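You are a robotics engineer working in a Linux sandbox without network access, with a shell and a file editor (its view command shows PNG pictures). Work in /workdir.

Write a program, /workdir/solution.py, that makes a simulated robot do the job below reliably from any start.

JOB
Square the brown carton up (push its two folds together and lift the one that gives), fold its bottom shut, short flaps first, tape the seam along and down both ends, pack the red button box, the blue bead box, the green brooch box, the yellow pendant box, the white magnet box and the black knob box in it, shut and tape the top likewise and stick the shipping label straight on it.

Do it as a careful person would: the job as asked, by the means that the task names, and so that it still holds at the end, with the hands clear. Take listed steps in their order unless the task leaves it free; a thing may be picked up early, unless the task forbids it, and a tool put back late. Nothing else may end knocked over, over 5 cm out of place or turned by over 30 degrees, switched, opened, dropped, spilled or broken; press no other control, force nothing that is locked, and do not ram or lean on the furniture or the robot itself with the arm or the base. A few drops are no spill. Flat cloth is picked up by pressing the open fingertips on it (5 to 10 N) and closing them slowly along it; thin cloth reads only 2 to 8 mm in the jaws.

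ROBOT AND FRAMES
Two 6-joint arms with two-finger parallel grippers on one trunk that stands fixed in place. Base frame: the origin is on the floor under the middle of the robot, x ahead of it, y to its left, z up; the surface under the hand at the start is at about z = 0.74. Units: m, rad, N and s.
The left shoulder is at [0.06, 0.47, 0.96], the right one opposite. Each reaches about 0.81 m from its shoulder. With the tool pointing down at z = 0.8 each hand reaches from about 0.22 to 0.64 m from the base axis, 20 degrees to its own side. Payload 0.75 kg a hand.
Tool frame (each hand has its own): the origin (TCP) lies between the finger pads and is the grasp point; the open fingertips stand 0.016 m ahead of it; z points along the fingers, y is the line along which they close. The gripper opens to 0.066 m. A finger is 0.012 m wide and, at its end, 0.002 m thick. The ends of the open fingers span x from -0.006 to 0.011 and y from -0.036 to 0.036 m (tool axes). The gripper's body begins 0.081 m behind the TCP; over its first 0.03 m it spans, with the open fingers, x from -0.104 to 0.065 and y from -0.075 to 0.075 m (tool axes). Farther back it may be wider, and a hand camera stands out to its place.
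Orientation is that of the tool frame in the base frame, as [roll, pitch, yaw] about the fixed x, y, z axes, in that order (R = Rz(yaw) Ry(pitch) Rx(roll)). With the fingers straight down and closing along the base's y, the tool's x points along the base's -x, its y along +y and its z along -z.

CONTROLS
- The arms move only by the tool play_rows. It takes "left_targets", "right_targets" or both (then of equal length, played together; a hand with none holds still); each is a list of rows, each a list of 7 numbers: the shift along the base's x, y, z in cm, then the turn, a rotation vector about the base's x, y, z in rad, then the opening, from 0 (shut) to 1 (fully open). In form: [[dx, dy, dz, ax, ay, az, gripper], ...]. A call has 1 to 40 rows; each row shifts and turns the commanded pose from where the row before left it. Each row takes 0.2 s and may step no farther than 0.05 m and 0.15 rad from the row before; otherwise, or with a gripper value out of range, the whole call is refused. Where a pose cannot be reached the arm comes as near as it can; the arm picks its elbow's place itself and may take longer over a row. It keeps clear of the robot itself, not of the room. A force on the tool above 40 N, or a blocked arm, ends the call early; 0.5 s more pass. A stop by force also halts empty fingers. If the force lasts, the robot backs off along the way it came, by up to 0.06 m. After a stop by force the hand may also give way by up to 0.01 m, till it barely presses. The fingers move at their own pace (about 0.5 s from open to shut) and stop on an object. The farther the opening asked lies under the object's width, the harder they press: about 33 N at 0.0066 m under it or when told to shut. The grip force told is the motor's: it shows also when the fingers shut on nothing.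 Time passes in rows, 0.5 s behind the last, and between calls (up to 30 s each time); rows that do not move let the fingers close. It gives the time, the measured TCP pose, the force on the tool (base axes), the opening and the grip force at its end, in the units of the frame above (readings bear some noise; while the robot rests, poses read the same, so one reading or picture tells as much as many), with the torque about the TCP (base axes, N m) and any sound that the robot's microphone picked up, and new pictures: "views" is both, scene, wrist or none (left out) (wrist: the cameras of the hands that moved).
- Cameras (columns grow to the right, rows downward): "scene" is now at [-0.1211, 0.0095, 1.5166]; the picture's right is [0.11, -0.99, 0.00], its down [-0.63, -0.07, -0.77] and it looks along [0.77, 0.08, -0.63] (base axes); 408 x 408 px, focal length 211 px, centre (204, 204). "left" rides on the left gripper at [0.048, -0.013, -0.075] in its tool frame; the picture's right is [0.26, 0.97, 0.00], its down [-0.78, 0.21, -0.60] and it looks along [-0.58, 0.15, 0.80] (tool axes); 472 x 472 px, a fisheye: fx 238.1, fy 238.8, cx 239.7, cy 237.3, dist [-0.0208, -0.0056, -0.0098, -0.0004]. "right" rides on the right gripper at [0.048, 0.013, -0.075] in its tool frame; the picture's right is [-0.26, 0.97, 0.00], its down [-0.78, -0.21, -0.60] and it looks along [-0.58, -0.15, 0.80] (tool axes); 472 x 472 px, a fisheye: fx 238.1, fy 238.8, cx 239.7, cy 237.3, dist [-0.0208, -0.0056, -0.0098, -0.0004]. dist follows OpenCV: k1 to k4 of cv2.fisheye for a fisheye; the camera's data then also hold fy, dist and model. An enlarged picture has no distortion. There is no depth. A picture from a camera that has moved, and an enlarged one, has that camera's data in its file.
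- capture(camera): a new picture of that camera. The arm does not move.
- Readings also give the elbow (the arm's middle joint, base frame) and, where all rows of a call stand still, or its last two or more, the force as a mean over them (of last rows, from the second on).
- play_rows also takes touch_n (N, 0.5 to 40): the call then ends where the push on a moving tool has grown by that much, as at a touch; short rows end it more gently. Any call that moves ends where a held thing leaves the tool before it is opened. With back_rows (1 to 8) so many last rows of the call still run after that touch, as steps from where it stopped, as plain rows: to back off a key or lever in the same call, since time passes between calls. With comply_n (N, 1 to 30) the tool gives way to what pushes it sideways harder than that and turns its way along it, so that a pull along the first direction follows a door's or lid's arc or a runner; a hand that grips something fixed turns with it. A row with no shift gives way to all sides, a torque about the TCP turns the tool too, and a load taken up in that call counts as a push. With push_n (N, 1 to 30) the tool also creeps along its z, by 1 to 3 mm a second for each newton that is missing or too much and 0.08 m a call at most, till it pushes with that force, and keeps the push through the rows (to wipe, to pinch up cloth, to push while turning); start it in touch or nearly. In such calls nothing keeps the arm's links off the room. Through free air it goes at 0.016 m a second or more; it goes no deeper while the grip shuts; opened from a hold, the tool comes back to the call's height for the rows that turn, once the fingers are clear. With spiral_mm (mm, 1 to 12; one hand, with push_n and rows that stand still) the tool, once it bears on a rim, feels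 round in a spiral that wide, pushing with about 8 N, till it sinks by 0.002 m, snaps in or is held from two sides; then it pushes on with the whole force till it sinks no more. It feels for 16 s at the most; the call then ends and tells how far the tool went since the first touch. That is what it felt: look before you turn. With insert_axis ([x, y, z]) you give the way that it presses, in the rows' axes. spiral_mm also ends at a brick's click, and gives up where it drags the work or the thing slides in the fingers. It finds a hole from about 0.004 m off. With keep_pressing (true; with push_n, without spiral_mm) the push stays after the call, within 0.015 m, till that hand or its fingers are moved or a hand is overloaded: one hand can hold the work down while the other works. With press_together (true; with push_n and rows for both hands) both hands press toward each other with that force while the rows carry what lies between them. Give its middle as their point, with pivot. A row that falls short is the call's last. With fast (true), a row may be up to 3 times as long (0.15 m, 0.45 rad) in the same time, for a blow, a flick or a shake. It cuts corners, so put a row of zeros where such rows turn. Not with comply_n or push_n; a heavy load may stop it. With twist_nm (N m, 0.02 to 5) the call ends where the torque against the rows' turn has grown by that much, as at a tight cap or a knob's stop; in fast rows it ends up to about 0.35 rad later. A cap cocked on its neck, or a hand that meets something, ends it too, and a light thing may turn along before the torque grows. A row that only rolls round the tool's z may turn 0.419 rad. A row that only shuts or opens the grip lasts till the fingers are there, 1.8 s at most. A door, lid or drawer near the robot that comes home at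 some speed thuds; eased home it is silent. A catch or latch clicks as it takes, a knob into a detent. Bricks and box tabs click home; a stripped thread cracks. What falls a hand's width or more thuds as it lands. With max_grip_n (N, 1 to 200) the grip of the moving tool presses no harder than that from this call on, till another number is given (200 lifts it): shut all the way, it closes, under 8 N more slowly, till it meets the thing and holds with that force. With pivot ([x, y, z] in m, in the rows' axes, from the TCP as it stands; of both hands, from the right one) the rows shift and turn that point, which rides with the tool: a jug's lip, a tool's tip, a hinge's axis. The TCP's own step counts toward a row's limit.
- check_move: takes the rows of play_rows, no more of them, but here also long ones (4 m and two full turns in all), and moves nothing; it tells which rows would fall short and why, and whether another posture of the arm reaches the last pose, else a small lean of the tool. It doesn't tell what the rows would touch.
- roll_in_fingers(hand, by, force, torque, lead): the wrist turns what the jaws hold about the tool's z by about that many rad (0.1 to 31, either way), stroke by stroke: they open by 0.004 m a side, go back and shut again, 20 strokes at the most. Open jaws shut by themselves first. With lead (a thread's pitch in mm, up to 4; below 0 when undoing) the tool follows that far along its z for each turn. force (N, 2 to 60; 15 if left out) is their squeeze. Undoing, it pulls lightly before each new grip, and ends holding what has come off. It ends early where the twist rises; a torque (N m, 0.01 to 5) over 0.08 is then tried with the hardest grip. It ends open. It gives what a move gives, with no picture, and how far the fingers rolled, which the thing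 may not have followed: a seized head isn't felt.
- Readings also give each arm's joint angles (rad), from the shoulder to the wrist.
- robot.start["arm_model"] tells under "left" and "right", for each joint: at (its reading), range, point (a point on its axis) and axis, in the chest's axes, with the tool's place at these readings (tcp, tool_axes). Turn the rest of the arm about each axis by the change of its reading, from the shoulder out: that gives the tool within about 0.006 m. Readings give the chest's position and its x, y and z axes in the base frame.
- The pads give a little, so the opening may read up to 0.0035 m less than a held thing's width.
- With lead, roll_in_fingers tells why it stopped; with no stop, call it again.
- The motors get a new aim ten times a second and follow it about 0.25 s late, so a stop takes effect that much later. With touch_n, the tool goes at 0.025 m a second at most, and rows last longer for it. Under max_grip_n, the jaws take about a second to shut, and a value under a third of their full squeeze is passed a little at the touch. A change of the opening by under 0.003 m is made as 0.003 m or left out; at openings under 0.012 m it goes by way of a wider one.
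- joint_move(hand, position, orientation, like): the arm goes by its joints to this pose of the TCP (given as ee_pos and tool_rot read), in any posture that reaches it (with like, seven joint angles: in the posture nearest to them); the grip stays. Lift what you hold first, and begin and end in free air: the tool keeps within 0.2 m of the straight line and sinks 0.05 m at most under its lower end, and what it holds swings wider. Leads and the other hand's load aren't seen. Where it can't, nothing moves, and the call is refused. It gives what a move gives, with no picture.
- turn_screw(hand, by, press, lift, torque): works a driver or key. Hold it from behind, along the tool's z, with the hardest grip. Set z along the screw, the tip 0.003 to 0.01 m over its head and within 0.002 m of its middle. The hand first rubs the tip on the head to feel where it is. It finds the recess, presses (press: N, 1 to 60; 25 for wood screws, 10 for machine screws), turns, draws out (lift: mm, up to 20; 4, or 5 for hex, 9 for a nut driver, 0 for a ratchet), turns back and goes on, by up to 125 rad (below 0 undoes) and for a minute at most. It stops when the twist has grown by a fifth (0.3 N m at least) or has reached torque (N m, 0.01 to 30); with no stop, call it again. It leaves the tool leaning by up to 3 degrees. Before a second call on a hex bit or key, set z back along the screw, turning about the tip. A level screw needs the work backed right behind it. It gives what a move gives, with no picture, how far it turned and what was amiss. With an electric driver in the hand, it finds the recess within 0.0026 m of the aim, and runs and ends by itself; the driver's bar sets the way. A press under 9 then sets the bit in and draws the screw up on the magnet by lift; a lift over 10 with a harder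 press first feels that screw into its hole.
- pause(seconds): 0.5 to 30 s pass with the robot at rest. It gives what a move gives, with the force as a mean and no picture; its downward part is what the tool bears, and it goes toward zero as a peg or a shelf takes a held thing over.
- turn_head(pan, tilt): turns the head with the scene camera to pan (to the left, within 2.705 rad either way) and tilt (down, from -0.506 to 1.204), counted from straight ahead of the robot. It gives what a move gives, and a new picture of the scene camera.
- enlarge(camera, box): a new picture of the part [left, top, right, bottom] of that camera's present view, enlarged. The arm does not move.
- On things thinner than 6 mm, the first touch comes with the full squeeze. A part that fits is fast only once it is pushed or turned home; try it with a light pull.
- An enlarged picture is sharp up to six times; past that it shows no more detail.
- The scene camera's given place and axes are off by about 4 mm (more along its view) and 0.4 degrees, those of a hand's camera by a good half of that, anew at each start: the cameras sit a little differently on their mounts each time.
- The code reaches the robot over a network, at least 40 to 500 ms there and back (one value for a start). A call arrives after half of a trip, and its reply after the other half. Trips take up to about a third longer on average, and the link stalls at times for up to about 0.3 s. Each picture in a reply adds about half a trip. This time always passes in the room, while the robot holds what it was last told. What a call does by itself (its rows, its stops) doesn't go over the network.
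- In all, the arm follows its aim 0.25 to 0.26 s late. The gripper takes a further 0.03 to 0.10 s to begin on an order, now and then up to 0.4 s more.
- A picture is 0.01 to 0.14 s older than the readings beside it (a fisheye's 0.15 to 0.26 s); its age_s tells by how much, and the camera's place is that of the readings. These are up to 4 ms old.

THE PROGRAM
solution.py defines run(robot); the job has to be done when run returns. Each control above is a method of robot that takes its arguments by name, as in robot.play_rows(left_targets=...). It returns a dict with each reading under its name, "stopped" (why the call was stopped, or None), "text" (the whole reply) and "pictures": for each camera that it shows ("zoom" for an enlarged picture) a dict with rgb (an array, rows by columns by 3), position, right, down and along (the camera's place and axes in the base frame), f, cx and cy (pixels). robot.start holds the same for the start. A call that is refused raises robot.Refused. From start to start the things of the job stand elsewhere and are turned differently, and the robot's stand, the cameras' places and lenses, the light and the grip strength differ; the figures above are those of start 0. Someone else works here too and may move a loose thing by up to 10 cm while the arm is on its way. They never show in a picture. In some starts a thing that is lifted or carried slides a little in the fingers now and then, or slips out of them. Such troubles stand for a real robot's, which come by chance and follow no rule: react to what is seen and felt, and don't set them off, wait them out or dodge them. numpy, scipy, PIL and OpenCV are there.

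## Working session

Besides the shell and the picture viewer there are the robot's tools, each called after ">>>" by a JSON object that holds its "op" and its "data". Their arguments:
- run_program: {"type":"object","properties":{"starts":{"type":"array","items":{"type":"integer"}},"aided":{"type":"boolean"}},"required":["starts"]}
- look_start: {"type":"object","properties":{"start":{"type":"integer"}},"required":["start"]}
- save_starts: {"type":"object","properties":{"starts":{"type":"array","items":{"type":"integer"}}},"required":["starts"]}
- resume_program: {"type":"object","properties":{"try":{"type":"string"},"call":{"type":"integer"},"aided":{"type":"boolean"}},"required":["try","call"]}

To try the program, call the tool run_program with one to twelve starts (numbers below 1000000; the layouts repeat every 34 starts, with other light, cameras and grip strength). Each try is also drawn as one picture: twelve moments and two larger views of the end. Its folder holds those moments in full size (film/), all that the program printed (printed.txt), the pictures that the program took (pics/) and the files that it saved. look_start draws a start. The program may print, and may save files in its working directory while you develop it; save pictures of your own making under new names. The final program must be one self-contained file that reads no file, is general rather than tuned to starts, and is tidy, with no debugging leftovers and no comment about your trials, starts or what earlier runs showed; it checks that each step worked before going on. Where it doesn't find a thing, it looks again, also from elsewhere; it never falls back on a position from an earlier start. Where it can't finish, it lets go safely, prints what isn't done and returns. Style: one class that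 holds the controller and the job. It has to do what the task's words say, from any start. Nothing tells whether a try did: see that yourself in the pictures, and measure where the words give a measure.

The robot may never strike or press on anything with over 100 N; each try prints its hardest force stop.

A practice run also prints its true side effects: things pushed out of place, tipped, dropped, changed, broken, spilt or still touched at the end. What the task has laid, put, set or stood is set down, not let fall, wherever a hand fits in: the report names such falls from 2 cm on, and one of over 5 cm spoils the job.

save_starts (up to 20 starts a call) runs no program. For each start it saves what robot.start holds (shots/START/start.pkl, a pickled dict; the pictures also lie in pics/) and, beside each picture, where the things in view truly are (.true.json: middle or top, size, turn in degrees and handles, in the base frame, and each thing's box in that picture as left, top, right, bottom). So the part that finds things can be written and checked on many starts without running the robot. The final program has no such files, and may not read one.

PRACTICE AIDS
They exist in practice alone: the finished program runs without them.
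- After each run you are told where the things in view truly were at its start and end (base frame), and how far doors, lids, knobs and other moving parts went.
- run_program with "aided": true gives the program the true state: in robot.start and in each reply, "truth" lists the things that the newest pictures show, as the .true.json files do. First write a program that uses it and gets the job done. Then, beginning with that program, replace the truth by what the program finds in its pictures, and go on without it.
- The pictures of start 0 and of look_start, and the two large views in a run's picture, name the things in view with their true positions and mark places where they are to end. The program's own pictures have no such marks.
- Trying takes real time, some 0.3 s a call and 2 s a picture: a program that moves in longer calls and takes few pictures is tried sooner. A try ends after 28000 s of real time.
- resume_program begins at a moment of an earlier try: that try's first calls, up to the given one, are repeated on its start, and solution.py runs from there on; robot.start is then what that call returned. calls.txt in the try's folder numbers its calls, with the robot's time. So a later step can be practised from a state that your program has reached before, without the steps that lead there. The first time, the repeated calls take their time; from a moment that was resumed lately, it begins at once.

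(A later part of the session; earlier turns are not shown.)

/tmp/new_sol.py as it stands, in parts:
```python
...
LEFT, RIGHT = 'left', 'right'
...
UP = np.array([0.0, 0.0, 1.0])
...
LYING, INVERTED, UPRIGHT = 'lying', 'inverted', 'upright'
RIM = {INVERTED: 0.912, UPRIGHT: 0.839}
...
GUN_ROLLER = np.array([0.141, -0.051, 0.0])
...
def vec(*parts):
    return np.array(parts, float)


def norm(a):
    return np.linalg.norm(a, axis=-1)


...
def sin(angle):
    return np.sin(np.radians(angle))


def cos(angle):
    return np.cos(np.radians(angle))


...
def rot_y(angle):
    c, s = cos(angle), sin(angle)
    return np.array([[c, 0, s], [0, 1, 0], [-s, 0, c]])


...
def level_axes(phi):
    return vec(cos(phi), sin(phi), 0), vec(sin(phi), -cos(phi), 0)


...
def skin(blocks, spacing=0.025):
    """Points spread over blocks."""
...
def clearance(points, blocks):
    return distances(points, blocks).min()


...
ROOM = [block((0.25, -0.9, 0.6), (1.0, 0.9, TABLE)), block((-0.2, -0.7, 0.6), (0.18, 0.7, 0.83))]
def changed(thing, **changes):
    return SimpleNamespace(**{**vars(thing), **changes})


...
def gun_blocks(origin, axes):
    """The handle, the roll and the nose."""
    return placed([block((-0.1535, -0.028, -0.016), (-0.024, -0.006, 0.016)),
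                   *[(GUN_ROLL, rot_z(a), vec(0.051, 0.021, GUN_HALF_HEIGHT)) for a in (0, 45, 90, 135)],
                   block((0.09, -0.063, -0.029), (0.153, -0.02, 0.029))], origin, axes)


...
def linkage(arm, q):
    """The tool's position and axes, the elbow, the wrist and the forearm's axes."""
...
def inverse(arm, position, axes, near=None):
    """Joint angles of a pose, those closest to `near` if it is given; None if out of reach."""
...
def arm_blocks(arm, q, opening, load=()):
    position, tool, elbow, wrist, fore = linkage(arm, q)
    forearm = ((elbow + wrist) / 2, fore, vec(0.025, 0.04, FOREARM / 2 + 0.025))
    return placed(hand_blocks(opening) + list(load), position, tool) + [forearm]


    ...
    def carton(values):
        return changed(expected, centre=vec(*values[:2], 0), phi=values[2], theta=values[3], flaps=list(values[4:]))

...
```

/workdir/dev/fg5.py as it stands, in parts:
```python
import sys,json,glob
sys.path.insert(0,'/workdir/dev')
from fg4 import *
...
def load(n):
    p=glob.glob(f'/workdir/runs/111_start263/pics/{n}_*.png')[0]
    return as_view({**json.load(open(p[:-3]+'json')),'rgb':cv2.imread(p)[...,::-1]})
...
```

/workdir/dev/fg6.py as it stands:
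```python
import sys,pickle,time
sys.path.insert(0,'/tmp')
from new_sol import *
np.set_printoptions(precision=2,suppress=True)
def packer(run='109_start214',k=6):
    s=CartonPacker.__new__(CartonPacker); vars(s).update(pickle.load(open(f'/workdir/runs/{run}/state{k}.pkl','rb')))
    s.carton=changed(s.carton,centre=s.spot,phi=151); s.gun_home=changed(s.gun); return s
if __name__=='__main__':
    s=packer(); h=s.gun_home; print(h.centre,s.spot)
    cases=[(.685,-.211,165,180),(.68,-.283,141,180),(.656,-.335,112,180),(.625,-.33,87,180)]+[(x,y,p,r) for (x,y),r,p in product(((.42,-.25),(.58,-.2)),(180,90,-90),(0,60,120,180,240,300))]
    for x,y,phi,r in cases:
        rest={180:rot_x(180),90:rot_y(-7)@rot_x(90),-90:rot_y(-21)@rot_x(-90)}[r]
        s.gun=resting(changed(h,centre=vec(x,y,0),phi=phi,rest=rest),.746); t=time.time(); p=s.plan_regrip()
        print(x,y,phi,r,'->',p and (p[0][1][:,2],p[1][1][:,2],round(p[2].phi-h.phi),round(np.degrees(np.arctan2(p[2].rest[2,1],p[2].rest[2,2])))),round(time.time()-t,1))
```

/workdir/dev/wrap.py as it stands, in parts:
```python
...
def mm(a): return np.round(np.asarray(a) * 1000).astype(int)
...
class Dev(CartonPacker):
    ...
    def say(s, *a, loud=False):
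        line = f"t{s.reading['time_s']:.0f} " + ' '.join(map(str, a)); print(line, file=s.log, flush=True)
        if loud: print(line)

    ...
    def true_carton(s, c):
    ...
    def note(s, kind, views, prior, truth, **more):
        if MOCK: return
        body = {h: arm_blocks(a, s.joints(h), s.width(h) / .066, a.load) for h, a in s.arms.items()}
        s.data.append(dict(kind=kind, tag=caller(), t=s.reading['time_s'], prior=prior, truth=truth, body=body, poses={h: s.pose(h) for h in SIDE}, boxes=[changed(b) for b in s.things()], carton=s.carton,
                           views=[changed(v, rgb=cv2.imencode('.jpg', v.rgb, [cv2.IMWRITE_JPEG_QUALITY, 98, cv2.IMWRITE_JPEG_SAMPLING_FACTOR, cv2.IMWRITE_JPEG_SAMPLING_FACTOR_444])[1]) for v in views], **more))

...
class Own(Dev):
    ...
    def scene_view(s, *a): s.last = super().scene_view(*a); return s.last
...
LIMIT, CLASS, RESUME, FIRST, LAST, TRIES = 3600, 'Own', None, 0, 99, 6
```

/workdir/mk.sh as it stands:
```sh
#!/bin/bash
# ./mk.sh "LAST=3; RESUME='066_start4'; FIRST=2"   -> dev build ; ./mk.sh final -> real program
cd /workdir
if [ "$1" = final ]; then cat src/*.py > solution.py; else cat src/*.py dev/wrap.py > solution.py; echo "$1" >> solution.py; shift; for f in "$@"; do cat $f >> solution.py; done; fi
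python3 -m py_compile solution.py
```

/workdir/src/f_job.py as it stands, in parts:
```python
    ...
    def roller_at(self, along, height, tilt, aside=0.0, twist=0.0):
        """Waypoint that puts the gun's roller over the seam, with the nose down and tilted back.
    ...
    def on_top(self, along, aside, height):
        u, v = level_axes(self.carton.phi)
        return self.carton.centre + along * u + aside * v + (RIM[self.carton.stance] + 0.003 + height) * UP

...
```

```bash
cd /workdir && cat src/*.py > /tmp/new_sol.py && cat > dev/t14.py <<'EOF'
import sys; sys.path.insert(0,'/workdir/dev')
from fg6 import *
s=packer('109_start232',6); print(s.spot, s.packing_spot)
for st,b,o in ((INVERTED,29,(.041,-.017,.014)),(UPRIGHT,36,(.038,-.017,.016)),(UPRIGHT,46,(.038,-.017,.024))):
  s.held_gun=SimpleNamespace(origin=vec(*o),axes=rot_y(-b)@np.diag([1.,-1,-1]))
  for c in ((.39,.0),(.39,.03),(.375,-.02)):
    s.carton=changed(s.carton,stance=st,centre=vec(*c,0),phi=151,flaps=[90]*4)
    for tilt,tw in ((57,10),(57,20),(67,10),(67,20),(75,20),(85,20)):
        p,R,_=s.roller_at(.109,-.056,tilt,0,tw); q=inverse(s.arms[RIGHT],p,R); L=linkage(s.arms[RIGHT],q)
        P=skin(arm_blocks(s.arms[RIGHT],q,.3,gun_blocks(s.held_gun.origin,s.held_gun.axes)))
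        print(st[:3],b,c,tilt,tw,p.round(3),'q',q,'wrist',L[3],'minx',P[np.abs(P[:,1])<.3][:,0].min().round(3),'minz',P[:,2].min().round(3),'room',clearance(P,ROOM).round(3))
EOF
python3 dev/t14.py; sed -n 70,81p src/f_job.py
```

```text
[0.39 0.   0.  ] [0.36 0.05 0.  ]
inv 29 (0.39, 0.0) 57 10 [0.18 0.12 0.99] q [ 1.66  0.63  1.45 -1.64  1.04  0.83] wrist [0.02 0.02 1.03] minx -0.014 minz 0.869 room 0.09
inv 29 (0.39, 0.0) 57 20 [0.18 0.12 0.99] q [ 1.67  0.66  1.44 -1.72  1.11  0.74] wrist [0.01 0.02 1.01] minx -0.022 minz 0.899 room 0.084
inv 29 (0.39, 0.0) 67 10 [0.16 0.14 0.96] q [ 1.7   0.74  1.38 -1.71  1.14  0.76] wrist [-0.01  0.03  0.98] minx -0.041 minz 0.873 room 0.059
inv 29 (0.39, 0.0) 67 20 [0.16 0.14 0.96] q [ 1.71  0.78  1.38 -1.79  1.21  0.67] wrist [-0.01  0.03  0.97] minx -0.046 minz 0.885 room 0.055
inv 29 (0.39, 0.0) 75 20 [0.15 0.14 0.94] q [ 1.73  0.88  1.32 -1.85  1.27  0.6 ] wrist [-0.02  0.04  0.93] minx -0.059 minz 0.855 room 0.025
inv 29 (0.39, 0.0) 85 20 [0.14 0.15 0.91] q [ 1.74  1.    1.26 -1.93  1.35  0.52] wrist [-0.03  0.04  0.88] minx -0.069 minz 0.815 room 0.0
inv 29 (0.39, 0.03) 57 10 [0.18 0.15 0.99] q [ 1.65  0.72  1.27 -1.6   1.03  0.73] wrist [0.02 0.05 1.03] minx -0.012 minz 0.869 room 0.09
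inv 29 (0.39, 0.03) 57 20 [0.18 0.15 0.99] q [ 1.66  0.76  1.26 -1.68  1.09  0.64] wrist [0.01 0.05 1.01] minx -0.02 minz 0.899 room 0.084
inv 29 (0.39, 0.03) 67 10 [0.16 0.17 0.96] q [ 1.69  0.84  1.19 -1.67  1.12  0.66] wrist [-0.01  0.06  0.98] minx -0.039 minz 0.873 room 0.059
inv 29 (0.39, 0.03) 67 20 [0.16 0.17 0.96] q [ 1.7   0.87  1.19 -1.76  1.18  0.57] wrist [-0.01  0.06  0.97] minx -0.044 minz 0.885 room 0.055
inv 29 (0.39, 0.03) 75 20 [0.15 0.17 0.94] q [ 1.72  0.97  1.13 -1.83  1.24  0.5 ] wrist [-0.02  0.07  0.93] minx -0.058 minz 0.855 room 0.025
inv 29 (0.39, 0.03) 85 20 [0.14 0.18 0.91] q [ 1.73  1.09  1.05 -1.91  1.3   0.42] wrist [-0.03  0.07  0.88] minx -0.068 minz 0.815 room 0.0
inv 29 (0.375, -0.02) 57 10 [0.17 0.1  0.99] q [ 1.7   0.57  1.54 -1.65  1.07  0.88] wrist [ 0.   -0.    1.03] minx -0.031 minz 0.869 room 0.086
inv 29 (0.375, -0.02) 57 20 [0.17 0.1  0.99] q [ 1.7   0.61  1.54 -1.72  1.15  0.79] wrist [-0.   -0.    1.01] minx -0.038 minz 0.899 room 0.084
inv 29 (0.375, -0.02) 67 10 [0.15 0.12 0.96] q [ 1.74  0.69  1.48 -1.71  1.18  0.81] wrist [-0.02  0.01  0.98] minx -0.057 minz 0.873 room 0.059
inv 29 (0.375, -0.02) 67 20 [0.15 0.12 0.96] q [ 1.74  0.73  1.48 -1.79  1.25  0.71] wrist [-0.02  0.01  0.97] minx -0.062 minz 0.885 room 0.055
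inv 29 (0.375, -0.02) 75 20 [0.14 0.12 0.94] q [ 1.76  0.83  1.43 -1.84  1.32  0.65] wrist [-0.03  0.02  0.93] minx -0.075 minz 0.855 room 0.025
inv 29 (0.375, -0.02) 85 20 [0.13 0.13 0.91] q [ 1.77  0.95  1.36 -1.92  1.39  0.57] wrist [-0.04  0.02  0.88] minx -0.085 minz 0.815 room 0.0
upr 36 (0.39, 0.0) 57 10 [0.18 0.13 0.91] q [ 1.67  0.81  1.34 -1.58  1.13  0.87] wrist [0.01 0.04 0.96] minx -0.02 minz 0.795 room 0.02
upr 36 (0.39, 0.0) 57 20 [0.18 0.13 0.91] q [ 1.68  0.86  1.32 -1.66  1.22  0.79] wrist [0.   0.04 0.94] minx -0.029 minz 0.825 room 0.012
upr 36 (0.39, 0.0) 67 10 [0.17 0.14 0.89] q [ 1.71  0.95  1.23 -1.64  1.24  0.79] wrist [-0.01  0.05  0.91] minx -0.047 minz 0.8 room 0.0
upr 36 (0.39, 0.0) 67 20 [0.17 0.14 0.89] q [ 1.72  1.    1.2  -1.72  1.32  0.69] wrist [-0.02  0.05  0.89] minx -0.053 minz 0.811 room 0.0
upr 36 (0.39, 0.0) 75 20 [0.15 0.14 0.87] q [ 1.74  1.12  1.11 -1.78  1.39  0.61] wrist [-0.03  0.06  0.86] minx -0.066 minz 0.781 room 0.0
upr 36 (0.39, 0.0) 85 20 [0.14 0.15 0.84] q [ 1.75  1.27  0.97 -1.86  1.45  0.5 ] wrist [-0.03  0.06  0.81] minx -0.076 minz 0.739 room 0.0
upr 36 (0.39, 0.03) 57 10 [0.18 0.16 0.91] q [ 1.67  0.91  1.15 -1.53  1.13  0.76] wrist [0.01 0.07 0.96] minx -0.018 minz 0.795 room 0.02
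upr 36 (0.39, 0.03) 57 20 [0.18 0.16 0.91] q [ 1.67  0.96  1.12 -1.62  1.21  0.68] wrist [0.   0.07 0.94] minx -0.027 minz 0.825 room 0.012
upr 36 (0.39, 0.03) 67 10 [0.17 0.17 0.89] q [ 1.7   1.06  1.01 -1.6   1.23  0.67] wrist [-0.01  0.08  0.91] minx -0.045 minz 0.8 room 0.0
upr 36 (0.39, 0.03) 67 20 [0.17 0.17 0.89] q [ 1.71  1.11  0.98 -1.69  1.3   0.57] wrist [-0.02  0.08  0.89] minx -0.051 minz 0.811 room 0.0
upr 36 (0.39, 0.03) 75 20 [0.15 0.17 0.87] q [ 1.73  1.23  0.85 -1.76  1.35  0.48] wrist [-0.03  0.09  0.86] minx -0.065 minz 0.781 room 0.0
upr 36 (0.39, 0.03) 85 20 [0.14 0.18 0.84] q [ 1.74  1.41  0.66 -1.85  1.4   0.34] wrist [-0.03  0.09  0.81] minx -0.074 minz 0.739 room 0.0
upr 36 (0.375, -0.02) 57 10 [0.17 0.11 0.91] q [ 1.71  0.76  1.45 -1.58  1.16  0.93] wrist [-0.01  0.02  0.96] minx -0.037 minz 0.795 room 0.02
upr 36 (0.375, -0.02) 57 20 [0.17 0.11 0.91] q [ 1.72  0.81  1.42 -1.65  1.25  0.84] wrist [-0.01  0.02  0.94] minx -0.045 minz 0.825 room 0.012
upr 36 (0.375, -0.02) 67 10 [0.15 0.12 0.89] q [ 1.75  0.9   1.34 -1.64  1.28  0.85] wrist [-0.03  0.03  0.91] minx -0.063 minz 0.8 room 0.0
upr 36 (0.375, -0.02) 67 20 [0.15 0.12 0.89] q [ 1.75  0.95  1.32 -1.71  1.36  0.75] wrist [-0.03  0.03  0.89] minx -0.069 minz 0.811 room 0.0
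upr 36 (0.375, -0.02) 75 20 [0.14 0.12 0.87] q [ 1.77  1.07  1.22 -1.77  1.43  0.67] wrist [-0.04  0.04  0.86] minx -0.082 minz 0.781 room 0.0
upr 36 (0.375, -0.02) 85 20 [0.13 0.13 0.84] q [ 1.78  1.22  1.1  -1.85  1.5   0.56] wrist [-0.05  0.04  0.81] minx -0.091 minz 0.739 room 0.0
upr 46 (0.39, 0.0) 57 10 [0.18 0.13 0.92] q [ 1.69  0.91  1.1  -1.38  1.29  0.67] wrist [-0.    0.07  0.97] minx -0.035 minz 0.796 room 0.027
upr 46 (0.39, 0.0) 57 20 [0.18 0.13 0.92] q [ 1.7   0.97  1.07 -1.49  1.37  0.6 ] wrist [-0.01  0.07  0.95] minx -0.038 minz 0.826 room 0.017
upr 46 (0.39, 0.0) 67 10 [0.16 0.14 0.89] q [ 1.73  1.07  0.96 -1.47  1.39  0.59] wrist [-0.03  0.08  0.92] minx -0.056 minz 0.8 room 0.0
upr 46 (0.39, 0.0) 67 20 [0.16 0.14 0.89] q [ 1.73  1.13  0.92 -1.58  1.46  0.51] wrist [-0.03  0.09  0.9 ] minx -0.062 minz 0.813 room 0.0
upr 46 (0.39, 0.0) 75 20 [0.15 0.14 0.87] q [ 1.75  1.28  0.77 -1.67  1.52  0.42] wrist [-0.04  0.09  0.85] minx -0.076 minz 0.781 room 0.0
upr 46 (0.39, 0.0) 85 20 [0.14 0.15 0.84] q [ 1.76  1.49  0.51 -1.78  1.57  0.26] wrist [-0.05  0.1   0.8 ] minx -0.086 minz 0.737 room 0.0
upr 46 (0.39, 0.03) 57 10 [0.18 0.16 0.92] q [ 1.68  1.04  0.84 -1.35  1.31  0.54] wrist [-0.    0.1   0.97] minx -0.037 minz 0.796 room 0.027
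upr 46 (0.39, 0.03) 57 20 [0.18 0.16 0.92] q [ 1.69  1.1   0.79 -1.46  1.37  0.46] wrist [-0.01  0.1   0.95] minx -0.04 minz 0.826 room 0.017
upr 46 (0.39, 0.03) 67 10 [0.16 0.17 0.89] q [ 1.72  1.23  0.62 -1.45  1.41  0.42] wrist [-0.03  0.11  0.92] minx -0.059 minz 0.8 room 0.0
upr 46 (0.39, 0.03) 67 20 [0.16 0.17 0.89] q [ 1.72  1.31  0.55 -1.57  1.46  0.32] wrist [-0.03  0.12  0.9 ] minx -0.06 minz 0.813 room 0.0
    def plan_spots(self):
        """Choose where to work: between the two boards, within easy reach and not too near the table's edge.

        Returns a place for the flat carton, short of the tape roll."""
        left = min(box.centre[1] for box in self.boxes) - 0.055
        right = (self.gun.centre + rot_z(self.gun.phi) @ vec(-0.075, 0.067, 0))[1]
        edge = self.gun.centre[0] - 0.23
        self.spot = vec(np.interp(edge, (0.255, 0.27, 0.31, 0.345), (0.385, 0.4, 0.4, 0.413)),
                        np.clip(-0.005, right + 0.133, left - 0.143), 0)
        self.packing_spot = vec(np.interp(edge, (0.3, 0.345), (0.365, 0.384)), min(0.05, left - 0.125), 0)
        return vec(max(0.345, edge + 0.145), (left + right) / 2, 0)
AttributeError: 'NoneType' object has no attribute 'degrees'

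The above exception was the direct cause of the following exception:

Traceback (most recent call last):
  File "/workdir/dev/t14.py", line 9, in <module>
    p,R,_=s.roller_at(.109,-.056,tilt,0,tw); q=inverse(s.arms[RIGHT],p,R); L=linkage(s.arms[RIGHT],q)
                                                                             ~~~~~~~^^^^^^^^^^^^^^^^^
  File "/tmp/new_sol.py", line 252, in linkage
    a = np.degrees(q) * vec(-arm.side, 1, 1, -arm.side, 1, -arm.side)
        ~~~~~~~~~~^^^
TypeError: loop of ufunc does not support argument 0 of type NoneType which has no callable degrees method
```

View /workdir/runs/111_start258/film.png

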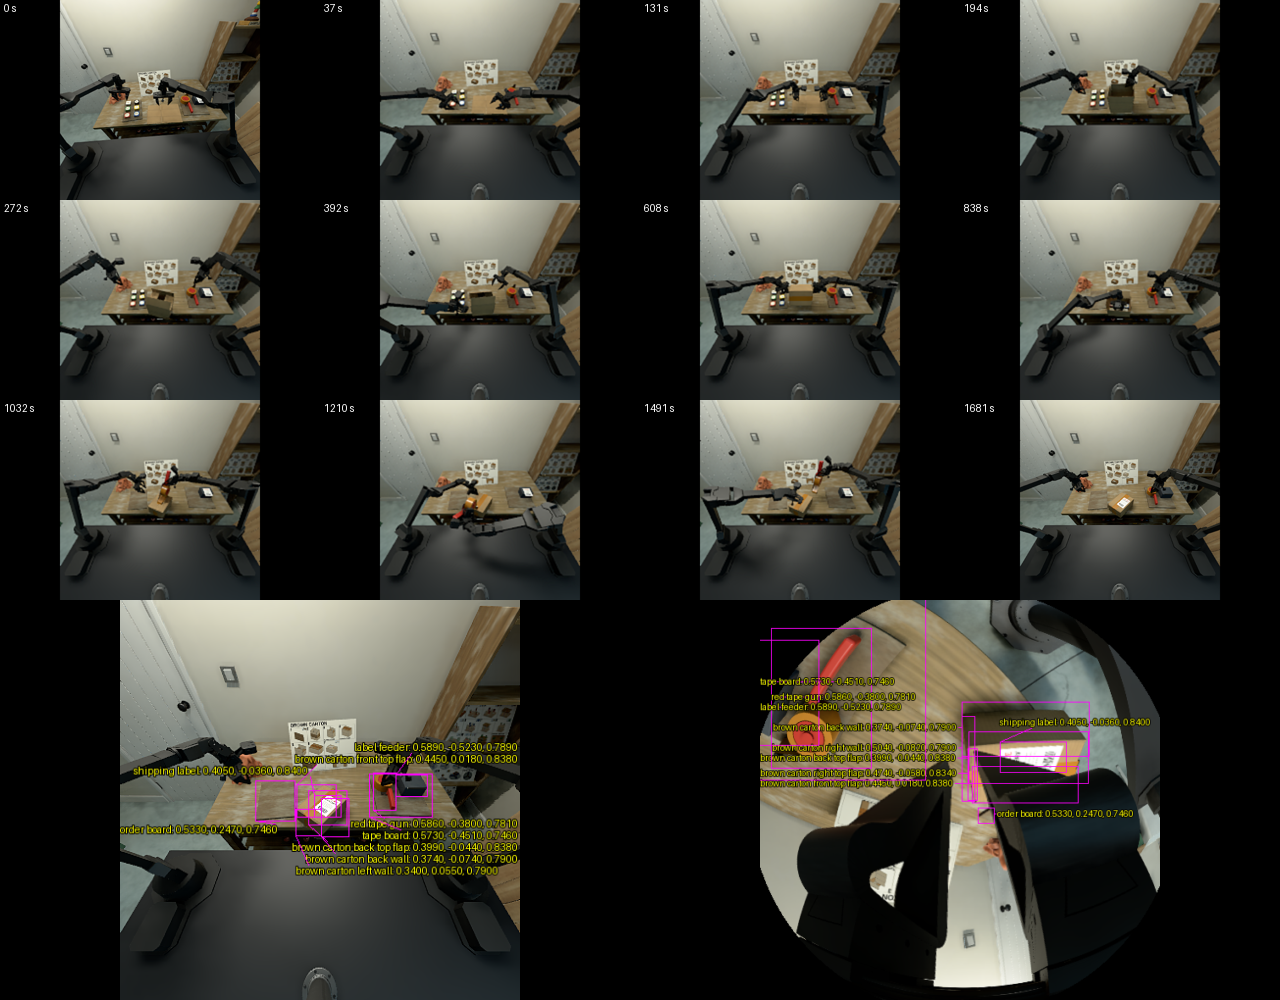

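```bash
cd /workdir && python3 - <<'EOF'
import json,glob
K={tuple(json.load(open(f))['position']):int(f.split('start')[1].split('/')[0]) for f in glob.glob('/workdir/runs/1[01]*/pics/000_scene.json')}
open('dev/keys.py','w').write(f'KEYS = {K}\n')
print(sorted(K.values()))
EOF
cat > dev/x10.py <<'EOF'
class Wall(Slip):
    """logs the true roller on the near wall; drops the gun on the starts in DROPS"""
    def __init__(s, robot):
        super().__init__(robot)
        global LAST, GUNDROP, BOXDROPS, RESUME
        pic = robot.start['pictures'].get('scene'); BOXDROPS = 0; GUNDROP = (0, 0)
        if pic:
            no = KEYS[min(KEYS, key=lambda k: norm(np.array(k) - pic['position']))]
            if no in DROPS: LAST, GUNDROP = 8, (1, 0)
    def true_roller(s):
        s.scene_view(s.on_top(0.03, 0, -0.02), 0.09); tc = s.true_carton(s.carton)
        s.note('wall', [s.scene_view(s.on_top(0.17, 0, 0.02), 0.09)], s.carton, None)
        t = s.T['red tape gun']; u, v = level_axes(tc.phi); d = np.array(t['centre']) - t['handles'][0]
        tilt = np.degrees(np.arctan2(-d @ u, -d[2])) - 10.25
        nose = -cos(tilt) * UP - sin(tilt) * u; A = np.c_[nose, np.cross(-v, nose), -v]
        r = (t['centre'] + A @ GUN_ROLLER - tc.centre - (RIM[tc.stance] + .003) * UP) @ np.c_[u, v, UP]
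        s.say('  TRUE', mm(r), f"tilt{tilt:.1f} side{np.degrees(np.arcsin(d @ v / norm(d))):.1f} gtilt{t['tilt']} age{s.count - t['n']} carton{mm((tc.centre - s.carton.centre) @ np.c_[u, v])} {tc.phi - s.carton.phi:.1f} {tc.tilt}")
    def roll(s, *places):
        super().roll(*places)
        if places[-1][2] > 45: s.true_roller()
    def press_on_wall(s, along, *a):
        if along > 0: s.true_roller()
        return super().press_on_wall(along, *a)
EOF
./mk.sh "LIMIT=7200; LAST=20; TRIES=3; CLASS='Wall'; DROPS=(263,264,265,266,267)" dev/keys.py dev/x3.py dev/x10.py
```

```text
[20, 24, 32, 33, 54, 56, 141, 171, 175, 214, 215, 216, 217, 218, 219, 220, 221, 222, 223, 224, 225, 226, 227, 228, 229, 230, 231, 232, 233, 234, 235, 238, 239, 240, 241, 242, 243, 244, 245, 246, 247, 248, 249, 250, 251, 252, 253, 254, 255, 256, 257, 258, 259, 260, 261, 262, 263, 264, 265, 266, 267, 268, 269]
```

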